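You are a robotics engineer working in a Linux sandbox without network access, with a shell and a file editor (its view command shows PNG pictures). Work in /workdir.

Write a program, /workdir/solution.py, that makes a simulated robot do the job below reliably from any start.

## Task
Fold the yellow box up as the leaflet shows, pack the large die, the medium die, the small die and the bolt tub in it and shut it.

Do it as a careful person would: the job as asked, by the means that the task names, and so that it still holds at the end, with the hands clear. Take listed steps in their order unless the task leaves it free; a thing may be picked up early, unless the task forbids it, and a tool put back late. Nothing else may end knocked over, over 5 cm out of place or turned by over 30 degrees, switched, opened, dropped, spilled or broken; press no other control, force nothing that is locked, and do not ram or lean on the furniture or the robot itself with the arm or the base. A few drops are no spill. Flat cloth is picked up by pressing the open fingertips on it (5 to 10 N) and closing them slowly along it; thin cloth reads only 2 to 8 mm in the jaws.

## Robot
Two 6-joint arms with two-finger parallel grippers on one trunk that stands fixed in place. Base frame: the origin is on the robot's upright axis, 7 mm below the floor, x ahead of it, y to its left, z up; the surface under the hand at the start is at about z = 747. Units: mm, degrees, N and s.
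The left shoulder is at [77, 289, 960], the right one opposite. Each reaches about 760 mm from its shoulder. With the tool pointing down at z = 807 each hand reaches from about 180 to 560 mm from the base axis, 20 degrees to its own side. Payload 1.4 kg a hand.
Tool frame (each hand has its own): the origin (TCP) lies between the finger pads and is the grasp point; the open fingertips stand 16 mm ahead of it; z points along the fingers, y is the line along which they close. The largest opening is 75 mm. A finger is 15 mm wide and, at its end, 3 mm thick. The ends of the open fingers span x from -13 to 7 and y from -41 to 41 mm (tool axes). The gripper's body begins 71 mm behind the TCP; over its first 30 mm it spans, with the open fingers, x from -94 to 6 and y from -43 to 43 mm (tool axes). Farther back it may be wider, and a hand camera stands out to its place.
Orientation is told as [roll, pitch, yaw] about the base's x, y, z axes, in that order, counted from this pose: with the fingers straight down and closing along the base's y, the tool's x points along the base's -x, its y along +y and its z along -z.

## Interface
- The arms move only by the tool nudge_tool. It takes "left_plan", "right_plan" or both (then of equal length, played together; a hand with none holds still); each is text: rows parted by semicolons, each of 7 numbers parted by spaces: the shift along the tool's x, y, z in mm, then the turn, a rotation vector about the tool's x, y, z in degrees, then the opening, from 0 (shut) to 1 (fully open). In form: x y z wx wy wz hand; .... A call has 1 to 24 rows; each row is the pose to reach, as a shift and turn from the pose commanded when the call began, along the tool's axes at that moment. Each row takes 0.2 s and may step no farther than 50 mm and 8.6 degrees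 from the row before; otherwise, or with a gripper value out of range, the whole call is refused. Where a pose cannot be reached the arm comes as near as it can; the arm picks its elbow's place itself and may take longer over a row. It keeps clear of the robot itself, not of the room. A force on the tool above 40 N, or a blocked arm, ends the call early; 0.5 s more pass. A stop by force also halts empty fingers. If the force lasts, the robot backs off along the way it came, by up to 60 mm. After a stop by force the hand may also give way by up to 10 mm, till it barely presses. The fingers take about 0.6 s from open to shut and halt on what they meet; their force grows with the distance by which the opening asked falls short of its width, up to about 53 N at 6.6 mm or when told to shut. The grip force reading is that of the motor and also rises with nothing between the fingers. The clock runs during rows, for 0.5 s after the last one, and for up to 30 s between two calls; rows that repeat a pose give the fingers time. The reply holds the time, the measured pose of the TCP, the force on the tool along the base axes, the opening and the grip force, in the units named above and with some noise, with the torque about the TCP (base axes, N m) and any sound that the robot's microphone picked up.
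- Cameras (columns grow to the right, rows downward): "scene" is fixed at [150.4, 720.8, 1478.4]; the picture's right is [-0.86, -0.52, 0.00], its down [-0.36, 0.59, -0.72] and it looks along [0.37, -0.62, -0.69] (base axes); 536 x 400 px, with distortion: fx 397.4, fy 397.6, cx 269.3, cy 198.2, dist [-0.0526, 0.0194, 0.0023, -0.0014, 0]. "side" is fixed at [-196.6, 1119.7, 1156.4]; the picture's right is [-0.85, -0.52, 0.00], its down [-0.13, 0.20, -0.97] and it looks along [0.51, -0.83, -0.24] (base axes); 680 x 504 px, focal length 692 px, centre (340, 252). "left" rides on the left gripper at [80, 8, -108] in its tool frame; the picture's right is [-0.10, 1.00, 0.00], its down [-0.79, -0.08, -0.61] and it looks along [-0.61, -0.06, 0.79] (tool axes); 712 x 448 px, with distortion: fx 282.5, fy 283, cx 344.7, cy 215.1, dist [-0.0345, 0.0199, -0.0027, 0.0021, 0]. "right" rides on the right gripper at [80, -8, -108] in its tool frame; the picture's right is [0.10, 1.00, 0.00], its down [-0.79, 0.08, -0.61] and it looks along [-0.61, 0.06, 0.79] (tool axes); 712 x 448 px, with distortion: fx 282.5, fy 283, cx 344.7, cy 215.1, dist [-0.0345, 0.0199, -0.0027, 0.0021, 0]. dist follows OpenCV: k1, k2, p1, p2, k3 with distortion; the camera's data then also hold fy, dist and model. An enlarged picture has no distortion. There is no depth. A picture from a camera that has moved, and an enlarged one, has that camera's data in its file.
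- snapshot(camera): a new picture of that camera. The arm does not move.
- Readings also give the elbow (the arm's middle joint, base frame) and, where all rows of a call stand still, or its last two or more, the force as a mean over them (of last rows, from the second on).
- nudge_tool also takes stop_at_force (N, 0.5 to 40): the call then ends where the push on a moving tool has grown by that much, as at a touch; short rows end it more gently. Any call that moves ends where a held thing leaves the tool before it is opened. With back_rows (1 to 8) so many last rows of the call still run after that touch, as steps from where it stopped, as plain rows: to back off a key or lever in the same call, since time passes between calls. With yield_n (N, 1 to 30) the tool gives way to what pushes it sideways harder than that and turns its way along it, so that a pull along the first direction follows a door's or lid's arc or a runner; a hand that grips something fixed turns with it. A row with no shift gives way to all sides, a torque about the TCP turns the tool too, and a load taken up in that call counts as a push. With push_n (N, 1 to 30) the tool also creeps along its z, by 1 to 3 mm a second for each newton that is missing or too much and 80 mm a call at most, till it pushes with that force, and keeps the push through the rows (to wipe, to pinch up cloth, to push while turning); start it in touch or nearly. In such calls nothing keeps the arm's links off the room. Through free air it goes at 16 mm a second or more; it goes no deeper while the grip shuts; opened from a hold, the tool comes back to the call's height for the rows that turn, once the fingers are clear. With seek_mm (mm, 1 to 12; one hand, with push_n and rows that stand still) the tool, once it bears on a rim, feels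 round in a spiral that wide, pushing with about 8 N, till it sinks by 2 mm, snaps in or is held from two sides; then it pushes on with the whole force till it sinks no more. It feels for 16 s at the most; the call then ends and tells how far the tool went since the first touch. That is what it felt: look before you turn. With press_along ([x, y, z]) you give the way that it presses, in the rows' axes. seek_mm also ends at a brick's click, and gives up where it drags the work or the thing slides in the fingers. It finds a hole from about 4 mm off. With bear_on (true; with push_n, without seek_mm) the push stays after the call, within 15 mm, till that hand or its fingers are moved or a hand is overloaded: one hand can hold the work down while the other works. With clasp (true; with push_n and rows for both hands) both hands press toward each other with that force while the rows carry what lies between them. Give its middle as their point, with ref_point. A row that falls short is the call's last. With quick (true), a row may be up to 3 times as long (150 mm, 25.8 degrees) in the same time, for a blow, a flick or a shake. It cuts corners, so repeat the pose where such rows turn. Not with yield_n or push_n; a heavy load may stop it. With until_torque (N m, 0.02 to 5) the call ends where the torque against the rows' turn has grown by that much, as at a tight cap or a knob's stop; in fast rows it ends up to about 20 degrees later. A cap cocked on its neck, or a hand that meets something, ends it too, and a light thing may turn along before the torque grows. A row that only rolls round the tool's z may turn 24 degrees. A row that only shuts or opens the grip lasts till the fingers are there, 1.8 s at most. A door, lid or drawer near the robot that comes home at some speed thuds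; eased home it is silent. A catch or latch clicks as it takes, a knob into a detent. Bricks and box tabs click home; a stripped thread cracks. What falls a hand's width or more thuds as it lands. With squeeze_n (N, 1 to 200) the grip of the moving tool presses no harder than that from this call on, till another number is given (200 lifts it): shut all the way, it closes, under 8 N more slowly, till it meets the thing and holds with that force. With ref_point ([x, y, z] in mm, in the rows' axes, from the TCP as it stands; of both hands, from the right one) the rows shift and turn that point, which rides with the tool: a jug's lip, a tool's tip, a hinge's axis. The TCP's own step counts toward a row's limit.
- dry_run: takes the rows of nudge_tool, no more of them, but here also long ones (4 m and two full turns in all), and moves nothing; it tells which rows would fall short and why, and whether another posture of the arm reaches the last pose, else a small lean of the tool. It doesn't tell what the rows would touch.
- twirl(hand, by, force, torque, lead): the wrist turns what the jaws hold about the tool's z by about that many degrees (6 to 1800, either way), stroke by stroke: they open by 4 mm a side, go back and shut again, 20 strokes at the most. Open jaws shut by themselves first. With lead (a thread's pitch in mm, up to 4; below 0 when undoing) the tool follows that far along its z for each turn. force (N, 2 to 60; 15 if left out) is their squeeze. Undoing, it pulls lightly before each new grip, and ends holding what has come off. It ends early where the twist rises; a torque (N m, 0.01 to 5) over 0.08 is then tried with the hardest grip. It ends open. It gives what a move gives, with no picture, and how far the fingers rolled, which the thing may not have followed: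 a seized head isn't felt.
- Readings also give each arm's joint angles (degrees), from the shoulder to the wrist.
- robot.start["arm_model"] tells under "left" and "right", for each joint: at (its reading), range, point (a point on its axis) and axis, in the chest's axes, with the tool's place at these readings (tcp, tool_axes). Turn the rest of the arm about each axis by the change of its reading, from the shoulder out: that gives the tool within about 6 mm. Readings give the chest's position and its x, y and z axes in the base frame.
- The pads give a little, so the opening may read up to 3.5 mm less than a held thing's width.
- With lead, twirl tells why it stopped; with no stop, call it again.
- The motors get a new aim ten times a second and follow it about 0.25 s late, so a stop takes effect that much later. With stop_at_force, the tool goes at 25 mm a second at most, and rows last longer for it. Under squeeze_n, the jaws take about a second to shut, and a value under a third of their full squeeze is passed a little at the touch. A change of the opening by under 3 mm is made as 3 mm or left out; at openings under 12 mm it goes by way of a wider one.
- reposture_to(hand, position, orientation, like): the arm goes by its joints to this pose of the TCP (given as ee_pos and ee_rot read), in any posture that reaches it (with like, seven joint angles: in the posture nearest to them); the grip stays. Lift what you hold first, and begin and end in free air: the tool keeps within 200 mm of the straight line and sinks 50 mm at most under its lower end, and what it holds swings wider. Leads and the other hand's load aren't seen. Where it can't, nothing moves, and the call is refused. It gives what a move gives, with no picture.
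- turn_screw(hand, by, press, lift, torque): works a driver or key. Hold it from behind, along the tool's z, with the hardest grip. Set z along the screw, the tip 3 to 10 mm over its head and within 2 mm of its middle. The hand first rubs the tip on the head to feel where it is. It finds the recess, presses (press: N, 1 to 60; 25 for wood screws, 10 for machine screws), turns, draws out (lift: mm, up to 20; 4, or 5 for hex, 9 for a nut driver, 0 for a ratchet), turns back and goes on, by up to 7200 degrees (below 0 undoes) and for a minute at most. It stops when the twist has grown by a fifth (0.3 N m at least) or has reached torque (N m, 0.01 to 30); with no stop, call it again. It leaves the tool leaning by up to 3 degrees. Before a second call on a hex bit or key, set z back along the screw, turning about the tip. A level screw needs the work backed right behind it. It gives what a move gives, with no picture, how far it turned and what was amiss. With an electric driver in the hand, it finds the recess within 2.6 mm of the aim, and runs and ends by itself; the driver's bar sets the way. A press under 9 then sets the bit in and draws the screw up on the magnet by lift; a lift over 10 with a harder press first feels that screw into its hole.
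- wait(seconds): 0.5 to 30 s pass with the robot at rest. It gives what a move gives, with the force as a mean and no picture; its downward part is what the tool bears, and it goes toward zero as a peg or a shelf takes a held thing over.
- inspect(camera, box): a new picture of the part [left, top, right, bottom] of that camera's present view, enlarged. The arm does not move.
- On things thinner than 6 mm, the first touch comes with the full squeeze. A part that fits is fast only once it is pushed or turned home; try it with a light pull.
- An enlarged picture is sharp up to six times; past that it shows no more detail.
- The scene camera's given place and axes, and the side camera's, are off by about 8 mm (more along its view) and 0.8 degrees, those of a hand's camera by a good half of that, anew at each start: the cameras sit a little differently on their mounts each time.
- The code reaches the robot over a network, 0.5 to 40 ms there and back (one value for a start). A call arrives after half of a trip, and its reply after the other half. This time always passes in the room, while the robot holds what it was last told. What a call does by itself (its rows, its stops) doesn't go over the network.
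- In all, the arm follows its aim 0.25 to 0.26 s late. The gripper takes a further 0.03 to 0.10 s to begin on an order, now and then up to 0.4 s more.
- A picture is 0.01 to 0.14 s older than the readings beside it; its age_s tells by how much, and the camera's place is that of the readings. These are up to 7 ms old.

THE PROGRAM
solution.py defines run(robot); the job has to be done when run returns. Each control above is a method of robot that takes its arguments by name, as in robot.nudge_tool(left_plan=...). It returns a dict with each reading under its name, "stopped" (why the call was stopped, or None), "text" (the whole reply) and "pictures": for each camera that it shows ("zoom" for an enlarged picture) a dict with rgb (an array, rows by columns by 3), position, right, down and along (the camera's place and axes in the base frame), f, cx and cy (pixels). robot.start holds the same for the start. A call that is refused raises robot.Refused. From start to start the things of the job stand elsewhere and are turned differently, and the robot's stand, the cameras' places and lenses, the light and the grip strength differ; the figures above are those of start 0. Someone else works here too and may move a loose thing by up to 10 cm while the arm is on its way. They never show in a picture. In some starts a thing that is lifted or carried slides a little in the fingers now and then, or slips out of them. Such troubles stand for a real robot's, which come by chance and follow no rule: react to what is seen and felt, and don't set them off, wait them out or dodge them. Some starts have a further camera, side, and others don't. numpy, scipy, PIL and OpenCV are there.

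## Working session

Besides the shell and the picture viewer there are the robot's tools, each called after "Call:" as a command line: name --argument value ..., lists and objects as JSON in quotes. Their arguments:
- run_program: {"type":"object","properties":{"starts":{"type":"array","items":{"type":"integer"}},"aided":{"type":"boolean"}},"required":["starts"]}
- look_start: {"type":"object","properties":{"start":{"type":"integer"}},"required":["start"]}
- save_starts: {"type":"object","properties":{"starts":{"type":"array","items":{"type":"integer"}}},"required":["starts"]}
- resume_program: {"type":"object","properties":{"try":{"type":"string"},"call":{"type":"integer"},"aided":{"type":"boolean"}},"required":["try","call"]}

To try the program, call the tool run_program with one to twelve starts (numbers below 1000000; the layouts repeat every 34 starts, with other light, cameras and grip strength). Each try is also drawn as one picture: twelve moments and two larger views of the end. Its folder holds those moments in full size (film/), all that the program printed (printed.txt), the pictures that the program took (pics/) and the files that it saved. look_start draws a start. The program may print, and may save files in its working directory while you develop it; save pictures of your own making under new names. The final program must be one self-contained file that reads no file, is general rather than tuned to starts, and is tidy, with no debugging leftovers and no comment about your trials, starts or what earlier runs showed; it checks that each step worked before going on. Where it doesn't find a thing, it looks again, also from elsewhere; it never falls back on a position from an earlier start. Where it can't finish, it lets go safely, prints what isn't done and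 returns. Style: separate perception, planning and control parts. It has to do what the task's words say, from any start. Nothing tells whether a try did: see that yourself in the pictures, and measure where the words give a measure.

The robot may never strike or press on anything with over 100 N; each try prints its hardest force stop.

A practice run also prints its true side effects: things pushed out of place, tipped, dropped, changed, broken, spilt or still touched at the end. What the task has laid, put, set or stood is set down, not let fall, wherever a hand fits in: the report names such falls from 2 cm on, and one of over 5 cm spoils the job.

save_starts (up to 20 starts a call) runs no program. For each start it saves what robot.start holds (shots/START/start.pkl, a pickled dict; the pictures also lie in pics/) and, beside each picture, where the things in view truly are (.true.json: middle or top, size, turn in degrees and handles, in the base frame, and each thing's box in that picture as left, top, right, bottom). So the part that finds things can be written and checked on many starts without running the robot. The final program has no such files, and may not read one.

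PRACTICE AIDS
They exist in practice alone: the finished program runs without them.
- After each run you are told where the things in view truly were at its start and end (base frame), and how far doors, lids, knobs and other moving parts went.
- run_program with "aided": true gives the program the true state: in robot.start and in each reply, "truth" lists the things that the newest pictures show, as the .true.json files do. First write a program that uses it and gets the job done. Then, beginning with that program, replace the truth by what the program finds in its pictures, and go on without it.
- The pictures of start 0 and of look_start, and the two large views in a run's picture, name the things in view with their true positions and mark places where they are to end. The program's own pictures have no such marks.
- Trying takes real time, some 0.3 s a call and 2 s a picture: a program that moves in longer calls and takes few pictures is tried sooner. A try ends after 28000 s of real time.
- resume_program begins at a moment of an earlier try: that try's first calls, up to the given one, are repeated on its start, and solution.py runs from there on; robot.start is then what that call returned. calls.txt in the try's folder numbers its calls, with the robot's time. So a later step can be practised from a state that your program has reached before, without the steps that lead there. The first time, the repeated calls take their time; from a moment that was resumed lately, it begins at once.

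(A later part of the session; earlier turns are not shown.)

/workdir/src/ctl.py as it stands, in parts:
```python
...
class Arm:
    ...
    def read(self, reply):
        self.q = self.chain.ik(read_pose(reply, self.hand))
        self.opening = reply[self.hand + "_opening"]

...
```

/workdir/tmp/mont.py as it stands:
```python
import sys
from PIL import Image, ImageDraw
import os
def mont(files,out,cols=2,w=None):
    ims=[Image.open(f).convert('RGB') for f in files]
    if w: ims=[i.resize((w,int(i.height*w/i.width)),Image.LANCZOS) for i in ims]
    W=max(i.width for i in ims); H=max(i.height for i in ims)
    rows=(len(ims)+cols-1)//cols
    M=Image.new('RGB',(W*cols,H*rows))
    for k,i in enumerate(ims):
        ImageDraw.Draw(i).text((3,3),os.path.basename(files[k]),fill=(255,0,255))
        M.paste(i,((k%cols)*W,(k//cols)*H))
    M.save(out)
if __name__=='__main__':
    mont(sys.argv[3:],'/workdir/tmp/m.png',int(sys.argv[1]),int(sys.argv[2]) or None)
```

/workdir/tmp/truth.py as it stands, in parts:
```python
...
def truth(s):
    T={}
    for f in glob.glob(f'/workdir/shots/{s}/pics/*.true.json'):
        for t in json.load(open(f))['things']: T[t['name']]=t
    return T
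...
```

View /workdir/tmp/m.png

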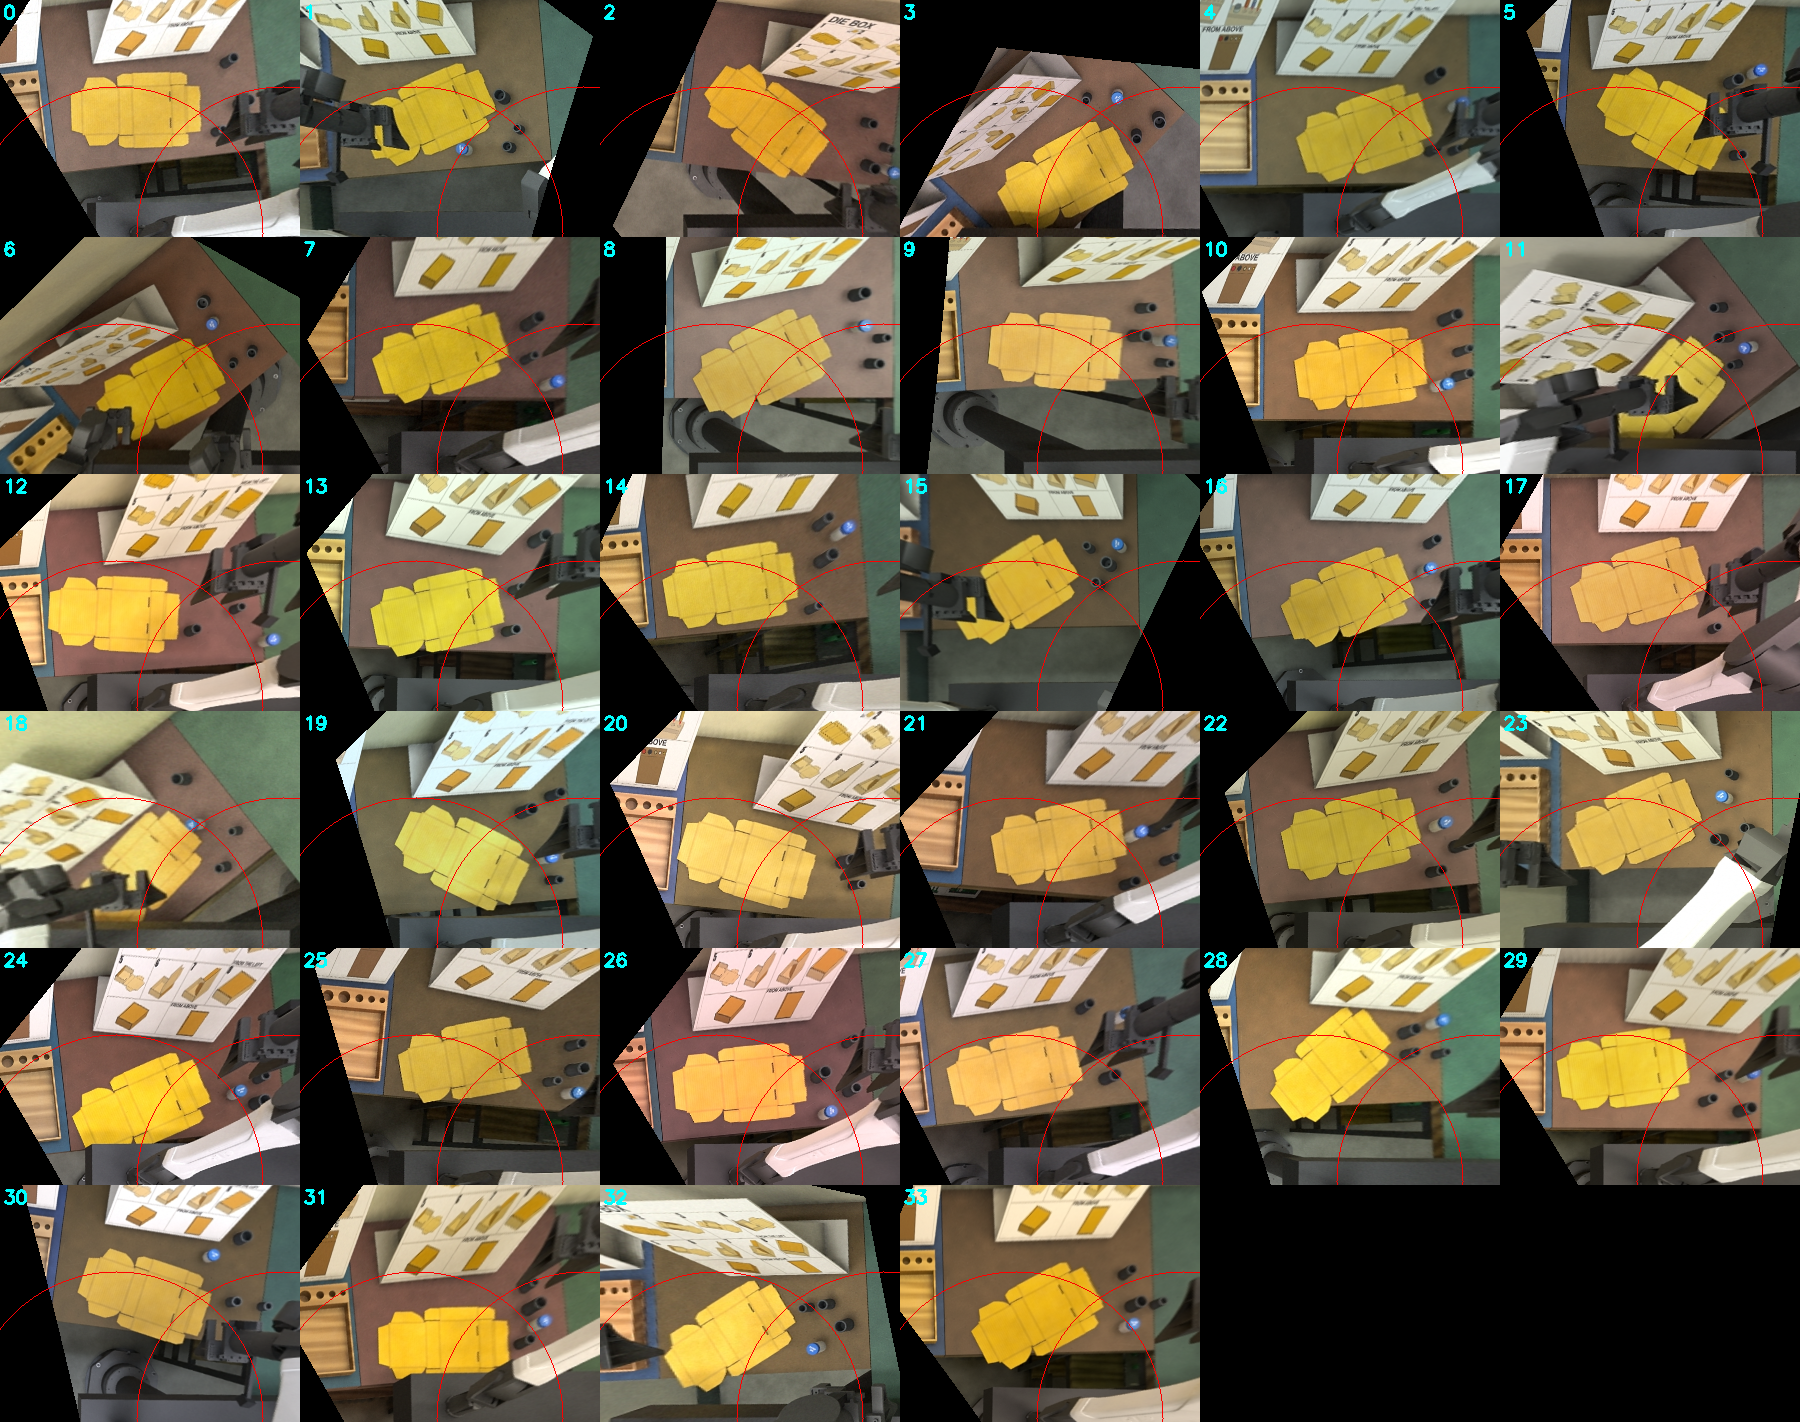

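```bash
cd /workdir && for r in 064 065 073 074; do echo == $r; cut -c1-210 runs/${r}_start10/printed.txt | tail -14; done; ls runs/065_start10; grep -l roll_front tmp/e*.py; cat tmp/e16.py
```

```text
== 064
start #202 box 388 102 yaw 12.0 tilt 0 nfe=80 nbe=4 ns=80 fs=83 fbe=76 ffe=84
  lifted r tip [-57.5  -9.6  47.3] dev [-13.6  -9.6 -15. ] op 75.1 ff 0 F [ 4.  -8.1  0.7] #211 box 388 102 yaw 12.0 tilt 0 nfe=80 nbe=4 ns=80 fs=83 fbe=76 ffe=84
  done #213 box 388 102 yaw 12.0 tilt 0 nfe=80 nbe=4 ns=80 fs=83 fbe=76 ffe=84
== 065
start #202 box 388 102 yaw 12.0 tilt 0 nfe=80 nbe=4 ns=80 fs=83 fbe=76 ffe=84
  lifted r tip [-54.2 -16.1  44.4] dev [-10.6 -16.1 -11.9] op 72.2 ff 0 F [ 3.8 -9.3  0.3] #209 box 388 102 yaw 12.0 tilt 0 top=22 front=2 nfe=80 nbe=4 ns=80 fs=83 fbe=76 ffe=84
  done #211 box 388 102 yaw 12.0 tilt 0 top=22 front=2 nfe=80 nbe=4 ns=80 fs=83 fbe=76 ffe=84
ready r tip [113.7  -1.3  15. ] dev [-0.2 -1.3 -1.3] op 0.0 ff 43 F [0.4 1.5 2.2] #213 box 388 102 yaw 12.0 tilt 0 top=22 front=2 nfe=80 nbe=4 ns=80 fs=83 fbe=76 ffe=84
48/50 r tip [47.7 -0.5 60.9] dev [ 4.6 -0.5 -5.9] op 30.3 ff 0 F [ 3.  -0.3 -1.8] #215 box 388 102 yaw 12.0 tilt 0 inner=11 top=58 front=31 nfe=80 nbe=4 ns=80 fs=83 fbe=76 ffe=84
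70/55 r tip [26.1 -2.7 60.7] dev [ 0.3 -2.7 -4. ] op 65.1 ff 0 F [ 3.9 -6.5  1.7] #217 box 388 102 yaw 12.0 tilt 0 inner=9 top=57 front=62 nfe=82 nbe=4 ns=79 fs=83 fbe=76 ffe=84
80/80 r tip [ 0.4 -2.1 56.4] dev [-4.5 -2.  -1.6] op 65.1 ff 0 F [ 5.2 -6.3  3.6] #219 box 388 102 yaw 12.0 tilt 0 inner=10 top=64 front=82 nfe=95 nbe=4 ns=80 fs=83 fbe=76 ffe=90
84/105 r tip [-3.9 -0.9 40.9] dev [-0.2 -0.9 -7.6] op 59.2 ff 0 F [ 5.5 -6.7  7.9] #221 box 388 101 yaw 12.0 tilt 0 inner=19 top=90 front=82 nfe=92 nbe=4 ns=90 fs=90 fbe=76 ffe=89
86/130 r tip [-1.9 -8.2  3.3] dev [  4.   -8.2 -30. ] op 50.3 ff 0 F [ 3.2 -5.   4.6] #223 box 388 101 yaw 12.0 tilt 0 inner=56 top=97 front=88 nfe=90 nbe=4 ns=90 fs=90 fbe=76 ffe=90
== 073
80 10.7 37.5 lean -7 [89.7, 69.7, 108.8, 90.2, 89.9, 89.6, 89.5]
88 8.5 55.7 lean -0 [90.0, 73.4, 106.9, 90.2, 89.9, 89.6, 89.5]
94 8.5 56.0 lean 4 [90.4, 74.8, 105.5, 90.2, 89.9, 89.9, 89.5]
100 10.7 56.0 lean 10 [90.6, 74.7, 105.6, 89.7, 89.4, 90.0, 89.5]
right_finger_force: 56.0
right_joint angles: [44.8, 79.5, 0.0, 24.5, 76.6, 96.1, 31.7]
right_elbow: [258.0, -103.0, 1007.9]
right joints allow a turn about the tool's z of: [80.0, -10.0]
chest position: [-0.4, -0.3, 960.0]
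chest axes: [[1.0, 0.0, 0.0005], [0.0, 1.0, 0.0003], [-0.0005, -0.0003, 1.0]]
9 8.5 55.9 lean 1 [90.3, 72.6, 107.7, 89.6, 89.2, 89.8, 89.5]
13 13.3 0.0 lean 0 [89.7, 72.8, 105.9, 89.5, 89.2, 89.6, 89.5]
30 30.3 0.1 lean 0 [89.7, 73.0, 105.8, 89.5, 89.2, 89.6, 89.5]
wait 30.3 0.1 lean 0 [89.7, 73.5, 105.3, 89.4, 89.2, 89.6, 89.5]
== 074
start #255 box 389 99 yaw 12.2 tilt 0 inner=105 top=74 front=90 nfe=90 nbe=4 ns=89 fs=89 fbe=76 ffe=90
above r tip [-5.8 -1.7 59.9] dev [ 0.2 -1.7 -0.1] op 0.0 ff 43 F [-4.3  7.9  0.2] [89.7, 73.8, 105.1, 89.4, 89.1]
  [263] heard click, click
5 r tip [-4.4 -4.6 49. ] dev [ 1.6 -4.5 -3. ] op 0.0 ff 43 F [-3.7  4.6  9.9] [89.5, 80.7, 98.3, 89.4, 89.1]
12 r tip [-3.8 -4.7 46.8] dev [ 2.2 -4.7 -5.2] op 0.0 ff 44 F [-1.3  0.6 13.4] [89.5, 80.7, 98.3, 89.4, 89.1]
20 r tip [-4.3 -6.  44.3] dev [ 1.7 -6.  -7.7] op 0.0 ff 43 F [ 0.8 -2.5 22.4] [89.4, 82.1, 97.0, 89.4, 89.1]
30 r tip [ -3.1 -10.   36. ] dev [  2.9 -10.  -16. ] op 0.0 ff 43 F [-2.2  1.3 29.7] [89.4, 89.0, 90.1, 89.4, 89.1]
off r tip [-2.8 -2.8 65.8] dev [ 3.2 -2.8 -4.2] op 0.0 ff 43 F [ 0.3  0.  -2.3] [89.4, 89.3, 89.9, 89.4, 89.2]
wait r tip [-2.8 -2.8 65.8] dev [ 3.2 -2.8 -4.2] op 0.0 ff 43 F [ 0.3  0.  -2.3] [89.4, 89.3, 89.9, 89.4, 89.2]
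calls.txt
film
film.png
log.pkl
pics
printed.txt
solution.py
states.pkl
tmp/e13.py
tmp/e16.py
exec_f1
def run(robot):
    rig,L,a=begin(robot)
    try:
        B,F=see('start'); f=-1
        H,point,P,show=roll_front(a,f,-8)
        def zoom(t):
            pic(None,(0,-63,35),70,'scene'); print(t,st(a,H),[KEEP['F'][n] for n in('front','top','inner','near_side','far_side')])
        rig.go({a:up(a,70)})
        C=lambda z,fz=0,x=-6:Step(hand_at(H,(x,z),0,f),0,force=(0,0,-fz))
        rig.go({a:[C(70),C(60)]},40); rig.settle(a); zoom('above')
        for fz in (5,12,20,30):
            rig.go({a:[C(52,fz)]},20); zoom(fz)
        rig.go({a:[C(52),C(70)]},40); zoom('off')
        X.R.wait(seconds=10); zoom('wait')
    finally: X.R.save()
```

```bash
cd /workdir && for f in $(grep -l roll_front tmp/e*.py); do echo "## $f"; sed -n '3,40p' $f | cut -c1-260; done; cat tmp/truth.py; python3 - <<'EOF'
exec(open('tmp/lib.py').read())
D=[]
for s in range(34):
    T=truth(s)
    for n in('large die','medium die','small die','bolt tub'):
        if n in T:
            c=np.array(T[n]['centre']); D.append((np.hypot(c[0]-60,c[1]+300),np.hypot(c[0]-60,c[1]-300),s,n,T[n].get('tilt'),T[n]['size']))
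        else: print(s,n,'missing')
D.sort(reverse=True)
for d in D[:10]: print(np.round(d[:2]),*d[2:])
print({(d[3],d[4],tuple(d[5])) for d in D})
EOF
```

```text
## tmp/e13.py
    rig,L,a=begin(robot)
    try:
        B,F=see('start'); f=-1
        H,point,P,show=roll_front(a,f,-8); r=35; ln=-30
        p=point(36,42,r-8)+[12,0]
        rig.go({a:[P(p+[0,50],ln,60),P(p,ln,60)]},80); rig.settle(a,tolerance=2)
        rig.go({a:[P(point(50,65,r),ln,75,(-2,0)),P(point(55,90,r),ln,75,(-2,-2)),P(point(58,108,r),ln,70,(-1,-4))]},50); show('58/108')
        rig.go({a:[P(point(60,108,r),ln,w,(-1,-4)) for w in (62,54,47)]+[P(point(75,100,r),ln,45,(-3,-5)),P(point(90,95,r),ln,48,(-5,-6))]},50); show('90/95')
        rig.go({a:[P(point(90,115,r),-18,44,(-6,-8)),P(point(90,135,r),-8,36,(-6,-8))]},40); show('135')
    finally: X.R.save()
## tmp/e16.py
    rig,L,a=begin(robot)
    try:
        B,F=see('start'); f=-1
        H,point,P,show=roll_front(a,f,-8)
        def zoom(t):
            pic(None,(0,-63,35),70,'scene'); print(t,st(a,H),[KEEP['F'][n] for n in('front','top','inner','near_side','far_side')])
        rig.go({a:up(a,70)})
        C=lambda z,fz=0,x=-6:Step(hand_at(H,(x,z),0,f),0,force=(0,0,-fz))
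        rig.go({a:[C(70),C(60)]},40); rig.settle(a); zoom('above')
        for fz in (5,12,20,30):
            rig.go({a:[C(52,fz)]},20); zoom(fz)
        rig.go({a:[C(52),C(70)]},40); zoom('off')
        X.R.wait(seconds=10); zoom('wait')
    finally: X.R.save()
import json,glob,numpy as np,pickle
def truth(s):
    T={}
    for f in glob.glob(f'/workdir/shots/{s}/pics/*.true.json'):
        for t in json.load(open(f))['things']: T[t['name']]=t
    return T
def start(s): return pickle.load(open(f'/workdir/shots/{s}/start.pkl','rb'))
[721. 668.] 27 medium die 0 [39.0, 39.0, 30.0]
[704. 735.] 14 medium die 0 [39.0, 39.0, 30.0]
[680. 678.] 6 large die 0 [46.0, 46.0, 33.0]
[676. 647.] 18 large die 0 [46.0, 46.0, 33.0]
[675. 637.] 15 small die 0 [34.0, 34.0, 28.0]
[669. 798.] 30 large die 0 [46.0, 46.0, 33.0]
[650. 739.] 14 bolt tub 0 [40.0, 40.0, 31.0]
[645. 722.] 0 medium die 0 [39.0, 39.0, 30.0]
[643. 746.] 23 small die 0 [34.0, 34.0, 28.0]
[640. 681.] 30 bolt tub 0 [40.0, 40.0, 31.0]
{('bolt tub', 0, (40.0, 40.0, 31.0)), ('small die', 0, (34.0, 34.0, 28.0)), ('medium die', 0, (39.0, 39.0, 30.0)), ('large die', 0, (46.0, 46.0, 33.0))}
```

```bash
cd /workdir && ls && wc -l src/* tmp/*.py && cat src/kin.py src/cam.py src/blank.py
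```

```text
pics
runs
shots
solution.py
src
start0
tmp
     1 src/ORDER
    66 src/blank.py
    44 src/calib.py
    53 src/cam.py
   196 src/ctl.py
   131 src/kin.py
   111 src/percept.py
    92 src/shape.py
    16 tmp/a1.py
    31 tmp/a10.py
    23 tmp/a11.py
     9 tmp/a12.py
    18 tmp/a13.py
    11 tmp/a2.py
    10 tmp/a3.py
    74 tmp/a4.py
    39 tmp/a5.py
    10 tmp/a6.py
    21 tmp/a7.py
    15 tmp/a8.py
    14 tmp/a9.py
    14 tmp/b1.py
     9 tmp/b2.py
    20 tmp/b3.py
     8 tmp/b4.py
    12 tmp/b5.py
    17 tmp/build.py
    14 tmp/c1.py
    11 tmp/c2.py
    20 tmp/dev.py
    34 tmp/e1.py
    10 tmp/e10.py
    17 tmp/e11.py
    21 tmp/e12.py
    12 tmp/e13.py
     9 tmp/e14.py
    12 tmp/e15.py
    16 tmp/e16.py
    16 tmp/e17.py
    16 tmp/e18.py
    33 tmp/e19.py
    19 tmp/e2.py
    14 tmp/e20.py
    46 tmp/e21.py
    53 tmp/e22.py
    39 tmp/e23.py
    53 tmp/e24.py
    36 tmp/e25.py
    24 tmp/e3.py
    25 tmp/e4.py
    23 tmp/e5.py
    23 tmp/e6.py
    20 tmp/e7.py
    11 tmp/e8.py
    11 tmp/e9.py
   378 tmp/f1.py
    36 tmp/keep_close.py
    32 tmp/lib.py
    13 tmp/logh.py
    14 tmp/logv.py
    15 tmp/mont.py
    44 tmp/state.py
     7 tmp/truth.py
  2242 total
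import numpy as np
from scipy.spatial.transform import Rotation

TOOL_DOWN = np.diag([-1.0, 1.0, -1.0])
JOINTS = [0, 1, 3, 4, 5, 6]


def rot(axis, degrees):
    """Rotation matrix about an axis ('x', 'y', 'z' or a vector)."""
    a = np.eye(3)["xyz".index(axis)] if isinstance(axis, str) else np.asarray(axis, float) / np.linalg.norm(axis)
    k = np.array([[0, -a[2], a[1]], [a[2], 0, -a[0]], [-a[1], a[0], 0]])
    t = np.radians(degrees)
    return np.eye(3) + np.sin(t) * k + (1 - np.cos(t)) * k @ k


def rotvec(R):
    return Rotation.from_matrix(R).as_rotvec()


def from_rotvec(v):
    return Rotation.from_rotvec(v).as_matrix()


def pose(R=np.eye(3), p=(0, 0, 0)):
    T = np.eye(4)
    T[:3, :3], T[:3, 3] = R, p
    return T


def inv(T):
    return pose(T[:3, :3].T, -T[:3, :3].T @ T[:3, 3])


def apply(T, points):
    return np.asarray(points, float) @ T[:3, :3].T + T[:3, 3]


def blend(A, B, s):
    R = A[:3, :3] @ from_rotvec(s * rotvec(A[:3, :3].T @ B[:3, :3]))
    return pose(R, (1 - s) * A[:3, 3] + s * B[:3, 3])


def gap(A, B):
    """Distance (mm) and angle (degrees) between two poses."""
    return np.linalg.norm(A[:3, 3] - B[:3, 3]), np.degrees(np.linalg.norm(rotvec(A[:3, :3].T @ B[:3, :3])))


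def read_pose(reply, hand):
    R = Rotation.from_euler("xyz", reply[hand + "_ee_rot"], degrees=True).as_matrix() @ TOOL_DOWN
    return pose(R, reply[hand + "_ee_pos"])


def sind(degrees):
    return np.sin(np.radians(degrees))


def cosd(degrees):
    return np.cos(np.radians(degrees))


def angle_about(axis, a, b):
    """The turn (degrees) about an axis that takes direction a to b."""
    return np.degrees(np.arctan2(np.cross(a, b) @ axis, (a * b).sum(-1) - (a @ axis) * (b @ axis)))


def turned(R, v):
    return (R @ np.asarray(v)[..., None])[..., 0]


class Chain:
    """Kinematics of one arm in the base frame; angles in degrees. Takes single poses or stacks of them."""

    def __init__(self, start, hand):
        m = start["arm_model"][hand]
        chest = pose(np.array(start["chest axes"], float).T, start["chest position"])
        self.home = np.array(m["at"], float)[JOINTS]
        self.low, self.high = np.array(m["range"], float)[JOINTS].T
        self.points = apply(chest, np.array(m["point"])[JOINTS])
        axes = np.array(m["axis"], float)[JOINTS] @ chest[:3, :3].T
        self.axes = axes / np.linalg.norm(axes, axis=1)[:, None]
        self.tool = chest @ pose(Rotation.from_matrix(np.array(m["tool_axes"]).T).as_matrix(), m["tcp"])
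        self.cross = np.array([[[0, -a[2], a[1]], [a[2], 0, -a[0]], [-a[1], a[0], 0]] for a in self.axes])
        self.cross2 = self.cross @ self.cross
        self.wrist = self.points[5] + self.axes[5] * ((self.points[4] - self.points[5]) @ self.axes[5])

    def turn(self, joint, degrees):
        t = np.radians(degrees)[..., None, None]
        return np.eye(3) + np.sin(t) * self.cross[joint] + (1 - np.cos(t)) * self.cross2[joint]

    def frames(self, q):
        """What carries each link from its place at the start to its place at q."""
        R = self.turn(slice(None), np.asarray(q) - self.home)
        steps = np.tile(np.eye(4), R.shape[:-2] + (1, 1))
        steps[..., :3, :3] = R
        steps[..., :3, 3] = self.points - turned(R, self.points)
        steps = np.moveaxis(steps, -3, 0)
        for i in range(1, 6):
            steps[i] = steps[i - 1] @ steps[i]
        return steps

    def fk(self, q):
        return self.frames(q)[-1] @ self.tool

    def fk_jacobian(self, q):
        """Tool pose, and its change (mm, radians) per radian of each joint."""
        F = self.frames(q)
        T = F[-1] @ self.tool
        w = turned(F[:, :3, :3], self.axes)
        p = turned(F[:, :3, :3], self.points) + F[:, :3, 3]
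        return T, np.vstack([np.cross(w, T[:3, 3] - p).T, w.T])

    def ik(self, T):
        """Joint angles for a tool pose, in closed form; they lie outside their ranges where it is out of reach."""
        a, p = self.axes, self.points
        G = T @ inv(self.tool)
        wrist = turned(G[..., :3, :3], self.wrist) + G[..., :3, 3] - p[0]
        swing = angle_about(a[0], self.wrist - p[0], wrist)
        back = self.turn(0, -swing)
        R, wrist = back @ G[..., :3, :3], turned(back, wrist) + p[0]
        along, rest = turned(R, a[5]), angle_about(a[4], a[1], a[5])
        swivel = np.sign(rest) * np.degrees(np.arccos(np.clip(along @ a[1], -1, 1))) - rest
        pitch = angle_about(a[1], turned(self.turn(4, swivel), a[5]), along)
        roll = angle_about(a[5], a[4], turned(self.turn(4, -swivel) @ self.turn(1, -pitch) @ R, a[4]))
        plane = a[0] + 1j * np.cross(a[1], a[0])
        upper, fore = (p[2] - p[1]) @ plane, (p[3] - p[2]) @ plane
        span = (wrist - p[1]) @ plane - (self.wrist - p[3]) @ plane * np.exp(1j * np.radians(pitch))
        bend = np.arccos(np.clip((abs(span) ** 2 - abs(upper) ** 2 - abs(fore) ** 2) / (2 * abs(upper * fore)), -1, 1))
        elbow = np.sign(np.angle(fore / upper)) * bend - np.angle(fore / upper)
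        shoulder, elbow = np.degrees([np.angle(span / (upper + fore * np.exp(1j * elbow))), elbow])
        q = self.home + np.stack([swing, shoulder, elbow, pitch - shoulder - elbow, swivel, roll], -1)
        return (q + 180) % 360 - 180
import cv2


class View:
    """One picture with its lens and the camera's pose (x right, y down, z along)."""

    def __init__(self, picture):
        self.rgb = np.ascontiguousarray(picture["rgb"])
        self.height, self.width = self.rgb.shape[:2]
        self.f = np.array([picture["f"], picture.get("fy", picture["f"])], float)
        self.centre = np.array([picture["cx"], picture["cy"]], float) - 0.5
        self.dist = np.array(picture.get("dist", np.zeros(5)), float)
        axes = np.array([picture["right"], picture["down"], picture["along"]], float).T
        self.pose = pose(Rotation.from_matrix(axes).as_matrix(), picture["position"])

    def distort(self, xy):
        k1, k2, p1, p2, k3 = self.dist
        x, y = xy[..., 0], xy[..., 1]
        r2 = np.minimum(x * x + y * y, 4.0)
        k = 1 + r2 * (k1 + r2 * (k2 + r2 * k3))
        return np.stack([x * k + 2 * p1 * x * y + p2 * (r2 + 2 * x * x),
                         y * k + p1 * (r2 + 2 * y * y) + 2 * p2 * x * y], -1)

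    def project(self, points, at=None):
        """Pixels of base-frame points; far outside the picture for those behind the camera."""
        p = apply(inv(self.pose if at is None else at), points)
        z = p[..., 2:]
        return np.where(z > 5, self.distort(p[..., :2] / np.maximum(z, 5)) * self.f + self.centre, -1e4)

    def rays(self, pixels):
        seen = (np.asarray(pixels, float) - self.centre) / self.f
        xy = seen.copy()
        for _ in range(12):
            xy += seen - self.distort(xy)
        d = np.concatenate([xy, np.ones_like(xy[..., :1])], -1) @ self.pose[:3, :3].T
        return d / np.linalg.norm(d, axis=-1, keepdims=True)

    def on_level(self, pixels, z):
        d = self.rays(pixels)
        return self.pose[:3, 3] + d * ((z - self.pose[2, 3]) / np.minimum(d[..., 2:], -1e-3))

    def inside(self, pixels, margin=0):
        return ((pixels >= margin) & (pixels <= np.array([self.width, self.height]) - 1 - margin)).all(-1)


def sample(image, pixels):
    """Bilinear values of an image at an array of pixels."""
    p = np.asarray(pixels, np.float32).reshape(-1, 2)
    pad = -len(p) % 1000
    p = np.concatenate([p, np.zeros((pad, 2), np.float32)]).reshape(-1, 1000, 2)
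    out = cv2.remap(image, p, None, cv2.INTER_LINEAR, borderMode=cv2.BORDER_REPLICATE)
    out = out.reshape((-1,) + image.shape[2:])
    return out[:len(out) - pad].reshape(np.shape(pixels)[:-1] + image.shape[2:])
CARD = 3.0


def mirrored(half):
    return half + [(-x, y) for x, y in reversed(half)]


def blank_panels():
    """name -> (parent, point on the crease, axis that folds it up, outline), all in the flat blank."""
    panels = {
        "floor": (None, (0, 0), (1, 0), mirrored([(86.5, -71.5), (86.5, 71.5)])),
        "front": ("floor", (0, -71.5), (-1, 0), mirrored([(88, -119.6), (88, -71.5)])),
        "top": ("front", (0, -119.6), (-1, 0), mirrored([(84, -126.4), (84, -119.6)])),
        "inner": ("top", (0, -126.4), (-1, 0), mirrored([(29.5, -172.7), (32, -175.6), (62.5, -175.6), (65, -172.7),
                                                          (81.1, -172.7), (84, -126.4)])),
        "back": ("floor", (0, 71.5), (1, 0), mirrored([(86.5, 71.5), (86.5, 119.6)])),
        "lid": ("back", (0, 119.6), (1, 0), mirrored([(82.8, 119.6), (82.8, 252.7)])),
        "flap": ("lid", (0, 252.7), (1, 0), mirrored([(77.7, 252.7), (65.6, 292.7)])),
    }
    one_side = {
        "side": ("floor", (86.5, 0), (0, -1), [(86.5, -68.1), (134.7, -68.1), (134.7, 68.1), (86.5, 68.1)]),
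        "front_ear": ("side", (0, -68.1), (-1, 0), [(89.5, -128.3), (122.8, -128.3), (132.8, -108.2), (132.8, -68.1),
                                                    (89.5, -68.1)]),
        "back_ear": ("side", (0, 68.1), (1, 0), [(89.5, 68.1), (132.8, 68.1), (132.8, 103.9), (122.7, 123.9),
                                                 (89.5, 123.9)]),
        "wing": ("lid", (82, 0), (0, -1), [(82, 125.5), (90.1, 127.7), (99.2, 133.8), (110.2, 147.3), (122.1, 169.7),
                                           (122.1, 230.8), (82, 246.4)]),
    }
    for label, s in (("near_", -1), ("far_", 1)):
        for name, (parent, (x, y), (ax, ay), outline) in one_side.items():
            panels[label + name] = (label + parent if parent == "side" else parent, (s * x, y), (ax, s * ay),
                                    [(s * a, b) for a, b in outline][::s])
    return panels


PANELS = blank_panels()
SLOTS = [[(a, -67.3), (a, -62.8), (b, -62.8), (b, -67.3)] for a, b in ((29, 66), (-66, -29))]


def panel_poses(folds):
    """For each panel, what carries its points from the flat blank to where they are at these fold angles."""
    poses = {}
    for name, (parent, point, axis, _) in PANELS.items():
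        R, p = rot([*axis, 0], folds.get(name, 0.0)), np.array([*point, CARD / 2])
        poses[name] = (poses[parent] if parent else np.eye(4)) @ pose(R, p - R @ p)
    return poses


def cut_edges(step=3.0):
    """Points along the cut edges of the flat blank: their panel, place and outward normal."""
    outlines = {name: np.array(panel[3], np.float32) for name, panel in PANELS.items()}
    names, points, normals = [], [], []
    for name, outline in list(outlines.items()) + [("floor", np.array(s, np.float32)) for s in SLOTS]:
        for a, b in zip(outline, np.roll(outline, -1, 0)):
            length = np.linalg.norm(b - a)
            d = (b - a) / length
            n = np.array([d[1], -d[0]])
            for t in np.arange(2, length - 1.9, step) if length > 7 else []:
                p = a + d * t
                beyond = tuple(float(v) for v in p + 0.7 * n)
                if all(cv2.pointPolygonTest(o, beyond, False) < 0 for o in outlines.values()):
                    names.append(name), points.append([*p, CARD]), normals.append([*n, 0])
    return np.array(names), np.array(points), np.array(normals)


EDGE_PANEL, EDGE_POINT, EDGE_NORMAL = cut_edges()
```

```bash
cd /workdir && cat src/percept.py src/shape.py
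```

```text
def yellow_mask(rgb):
    hsv = cv2.cvtColor(cv2.GaussianBlur(rgb, (3, 3), 0), cv2.COLOR_RGB2HSV)
    return (hsv[..., 0] >= 13) & (hsv[..., 0] <= 34) & (hsv[..., 1] > 135) & (hsv[..., 2] > 125)


def yellowness(rgb):
    a = rgb.astype(np.float32)
    return np.minimum(a[..., 0], 1.25 * a[..., 1]) - a[..., 2]


def level_pose(x, y, z, yaw):
    return pose(rot("z", yaw), (x, y, z))


def yaw_of(T):
    return np.degrees(np.arctan2(T[1, 0], T[0, 0]))


def nudged(x):
    """Pose of a small turn (degrees) and shift (mm)."""
    return pose(from_rotvec(np.radians(x[:3])), x[3:6])


def search_blank(view, z, yaws=np.arange(-180, 180, 3.0), cell=4.0):
    """Coarse pose of the flat blank on the level z, and the share of it that shows yellow."""
    xs, ys = np.arange(-100, 1100, cell), np.arange(-550, 850, cell)
    grid = np.stack([*np.meshgrid(xs, ys), np.full((len(ys), len(xs)), z)], -1)
    pixels = view.project(grid)
    seen = sample(yellow_mask(view.rgb).astype(np.float32), pixels) * view.inside(pixels)
    seen = seen.astype(np.float32)
    radius = int(330 / cell)
    best = (-1e9, None)
    for yaw in yaws:
        shape = np.zeros((2 * radius + 1,) * 2, np.uint8)
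        for panel in PANELS.values():
            corners = np.array(panel[3]) @ rot("z", yaw)[:2, :2].T / cell + radius
            cv2.fillPoly(shape, [np.round(corners * 16).astype(np.int32)], 1, shift=4)
        halo = cv2.dilate(shape, np.ones((9, 9), np.uint8))
        kernel = (2.0 * shape - halo).astype(np.float32) / shape.sum()
        score = cv2.filter2D(seen, -1, kernel, borderType=cv2.BORDER_CONSTANT)
        row, col = np.unravel_index(score.argmax(), score.shape)
        if score[row, col] > best[0]:
            best = (score[row, col], level_pose(xs[col], ys[row], z, yaw))
    return best[1], best[0]


def match_outline(view, image, camera, points, normals, reach):
    """For points on a rim, the nearest pixels where yellow ends, the rim's normal in the picture, and which were found."""
    u = view.project(points, camera)
    along = view.project(points + 0.5 * np.cross([0, 0, 1], normals), camera) - u
    across = np.c_[along[:, 1], -along[:, 0]] / (np.linalg.norm(along, axis=1)[:, None] + 1e-9)
    across *= np.sign((across * (view.project(points + 0.5 * normals, camera) - u)).sum(1))[:, None]
    steps = np.arange(-reach - 2, reach + 2.01, 0.5)
    profile = sample(image, u[:, None] + across[:, None] * steps[None, :, None])
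    drop = profile[:, :-4] - profile[:, 4:]
    k, rows = drop[:, 1:-1].argmax(1) + 1, np.arange(len(u))
    a, b, c = drop[rows, k - 1], drop[rows, k], drop[rows, k + 1]
    offset = steps[2:-2][k] + 0.5 * np.clip(0.5 * (a - c) / np.minimum(a - 2 * b + c, -1e-6), -1, 1)
    found = u + across * offset[:, None]
    strong = b > 0.18 * np.percentile(image, 97)
    return found, across, view.inside(found, 4) & strong & (k > 1) & (k < drop.shape[1] - 2)


def solve_robust(residual, x, scale, prior, rounds=4):
    """Gauss-Newton with Cauchy weights; prior is the weight that draws each unknown to zero."""
    x = np.array(x, float)
    for _ in range(rounds):
        r = residual(x)
        J = np.array([(residual(x + 0.02 * e) - r) / 0.02 for e in np.eye(len(x))]).T
        w = 1 / (1 + (r / scale) ** 2)
        H = (J.T * w) @ J + np.diag(prior ** 2)
        x -= np.linalg.solve(H, (J.T * w) @ r + prior ** 2 * x)
    return x, H


def fit_camera_to_blank(view, camera, reaches=(30, 20, 12, 6, 3, 2), hidden=None, use=None):
    """Refines the camera's pose in the box frame on the flat blank's outline. Gives pose, inlier count, information."""
    image = yellowness(view.rgb)
    use = np.ones(len(EDGE_POINT), bool) if use is None else use
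    points, normals = EDGE_POINT[use], EDGE_NORMAL[use]
    for reach in reaches:
        found, across, ok = match_outline(view, image, camera, points, normals, reach)
        if hidden is not None:
            ok &= sample(hidden, found) < 0.5
        if ok.sum() < 20:
            return camera, 0, np.zeros((6, 6))

        def residual(x):
            return ((view.project(points[ok], camera @ nudged(x)) - found[ok]) * across[ok]).sum(1)
        x, H = solve_robust(residual, np.zeros(6), reach / 6, np.array([2, 2, 2, 0.4, 0.4, 0.4]) * reach / 30)
        inliers = int((np.abs(residual(x)) < 0.6).sum())
        camera = camera @ nudged(x)
    return camera, inliers, H


def find_fingertips(view):
    """Pixels of the two open fingertips in a hand camera's enlarged picture, or None."""
    value = cv2.GaussianBlur(view.rgb.max(2).astype(np.float32), (0, 0), 0.8)
    low, high = np.percentile(value, [4, 80])
    if high < 1.8 * low + 15:
        return None
    _, labels = cv2.connectedComponents((value < 0.55 * low + 0.45 * high).astype(np.uint8))
    tips = []
    for column in (0.1, 0.92):
        label = labels[-3, int(column * view.width)]
        if label == 0:
            return None
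        rows, cols = np.nonzero(labels == label)
        top = rows <= rows.min() + 3
        tips.append((cols[top].mean(), rows.min() - 0.5))
    return np.array(tips)
from scipy.spatial import cKDTree

TRUNK_FRONT, TRUNK_TOP = 183.0, 858.0
FINGER_SECTIONS = ((14.5, -6, 3), (3, -15, 4.5), (-9, -26, 6.5), (-23, -43, 12), (-37, -64, 18), (-52, -90, 24))


def hand_balls(opening, hand):
    """The gripper as balls (x, y, z, radius) in the tool frame."""
    fingers = [(x, s * (opening + thick) / 2, z, thick / 2) for s in (-1, 1) for z, back, thick in FINGER_SECTIONS
               for x in np.linspace(6 - thick / 2, back + thick / 2, 2 + int(-back / 20))]
    body = [(x, y, -72, 13) for x in (-83, -58, -32, -6) for y in (-28, 0, 28)]
    motor = [(-43, 0, z, 28) for z in (-100, -125, -150, -175)]
    camera = [(80, 8 if hand == "left" else -8, -120, 17)] + [(x, 0, -125, 8) for x in (0, 25, 50)]
    return np.array(fingers + body + motor + camera, float)


def arm_balls(arm, q, opening, T=None):
    """Centres and radii of the balls of gripper, wrist and forearm, by the motor angles; T is the true tool pose."""
    chain = arm.chain
    F = chain.frames(q)
    elbow, wrist, swivel = (turned(F[i][..., :3, :3], chain.points[i]) + F[i][..., :3, 3] for i in (2, 3, 4))
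    hand = hand_balls(opening, arm.hand)
    T = (F[-1] @ chain.tool if T is None else T)[..., None, :, :]
    links = [swivel, (swivel + wrist) / 2, wrist] + [wrist + (elbow - wrist) * s for s in np.linspace(0.15, 1, 7)]
    centres = np.concatenate([turned(T[..., :3, :3], hand[:, :3]) + T[..., :3, 3], np.stack(links, -2)], -2)
    return centres, np.r_[hand[:, 3], 47, 44, 55, [45] * 7]


def trunk_clearance(balls):
    centres, radii = balls
    return (np.maximum(centres[..., 0] - TRUNK_FRONT, centres[..., 2] - TRUNK_TOP) - radii).min(-1)


def clearance(balls, others):
    """Least gap between each posture's balls and one set of other balls."""
    (a, ra), (b, rb) = balls, others
    squared = (a * a).sum(-1)[..., None] - 2 * a @ b.T + (b * b).sum(-1)
    return ((np.sqrt(np.abs(squared)) - rb).min(-1) - ra).min(-1)


def panel_points(step=5.0):
    """Points that cover each panel of the flat blank."""
    points = {}
    for name, (_, _, _, outline) in PANELS.items():
        outline = np.array(outline, np.float32)
        xs, ys = (np.linspace(a, b, int((b - a) / step) + 2) for a, b in zip(outline.min(0), outline.max(0)))
        points[name] = np.array([(x, y, CARD / 2) for x in xs for y in ys
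                                 if cv2.pointPolygonTest(outline, (float(x), float(y)), True) > -1])
    return points


PANEL_POINTS = panel_points()


def box_points(B, folds, without=()):
    poses = panel_poses(folds)
    return np.vstack([apply(B @ poses[name], points) for name, points in PANEL_POINTS.items() if name not in without])


def all_attitudes():
    """Tool orientations, upright or tilted up to 40 degrees any way, and their tilts."""
    tilts = [(0, 0)] + [(tilt, way) for tilt in (10, 20, 30, 40) for way in range(0, 360, 30)]
    R = [rot([-sind(way), cosd(way), 0], tilt) @ rot("z", heading) @ TOOL_DOWN
         for tilt, way in tilts for heading in range(0, 360, 15)]
    return np.array(R), np.repeat([tilt for tilt, _ in tilts], 24)


ATTITUDES, TILTS = all_attitudes()


def poses_of(R, tips, tip=(0, 0, 16)):
    """Stacks of tool poses from orientations and places of the fingertips."""
    p = np.asarray(tips) - turned(R, tip)
    T = np.tile(np.eye(4), p.shape[:-1] + (1, 1))
    T[..., :3, :3], T[..., :3, 3] = R, p
    return T


def choose(arm, paths, opening, cost, obstacles, other=None, margin=8.0):
    """Of several paths (a stack of tool poses each), the best that is in reach and clear: its index and cost."""
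    q = arm.angles(paths)
    cost = cost + (np.maximum(14 - arm.slack(q).min(1), 0) / 6) ** 4
    cost += (np.maximum(60 - q[..., 2].min(1), 0) / 20) ** 2
    order = np.argsort(cost)[:400]
    centres, radii = arm_balls(arm, q[order], opening, paths[order])
    gaps = (cKDTree(obstacles).query(centres, distance_upper_bound=80)[0] - radii).min((1, 2))
    cost = cost[order] + 8 * (np.maximum(margin - gaps, 0) / margin) ** 2
    balls = arm_balls(arm, q[order], opening)
    cost += (np.maximum(24 - trunk_clearance(balls).min(1), 0) / 10) ** 4
    if other is not None:
        cost += (np.maximum(60 - clearance(balls, other).min(1), 0) / 20) ** 4
    return order[cost.argmin()], cost.min()
```

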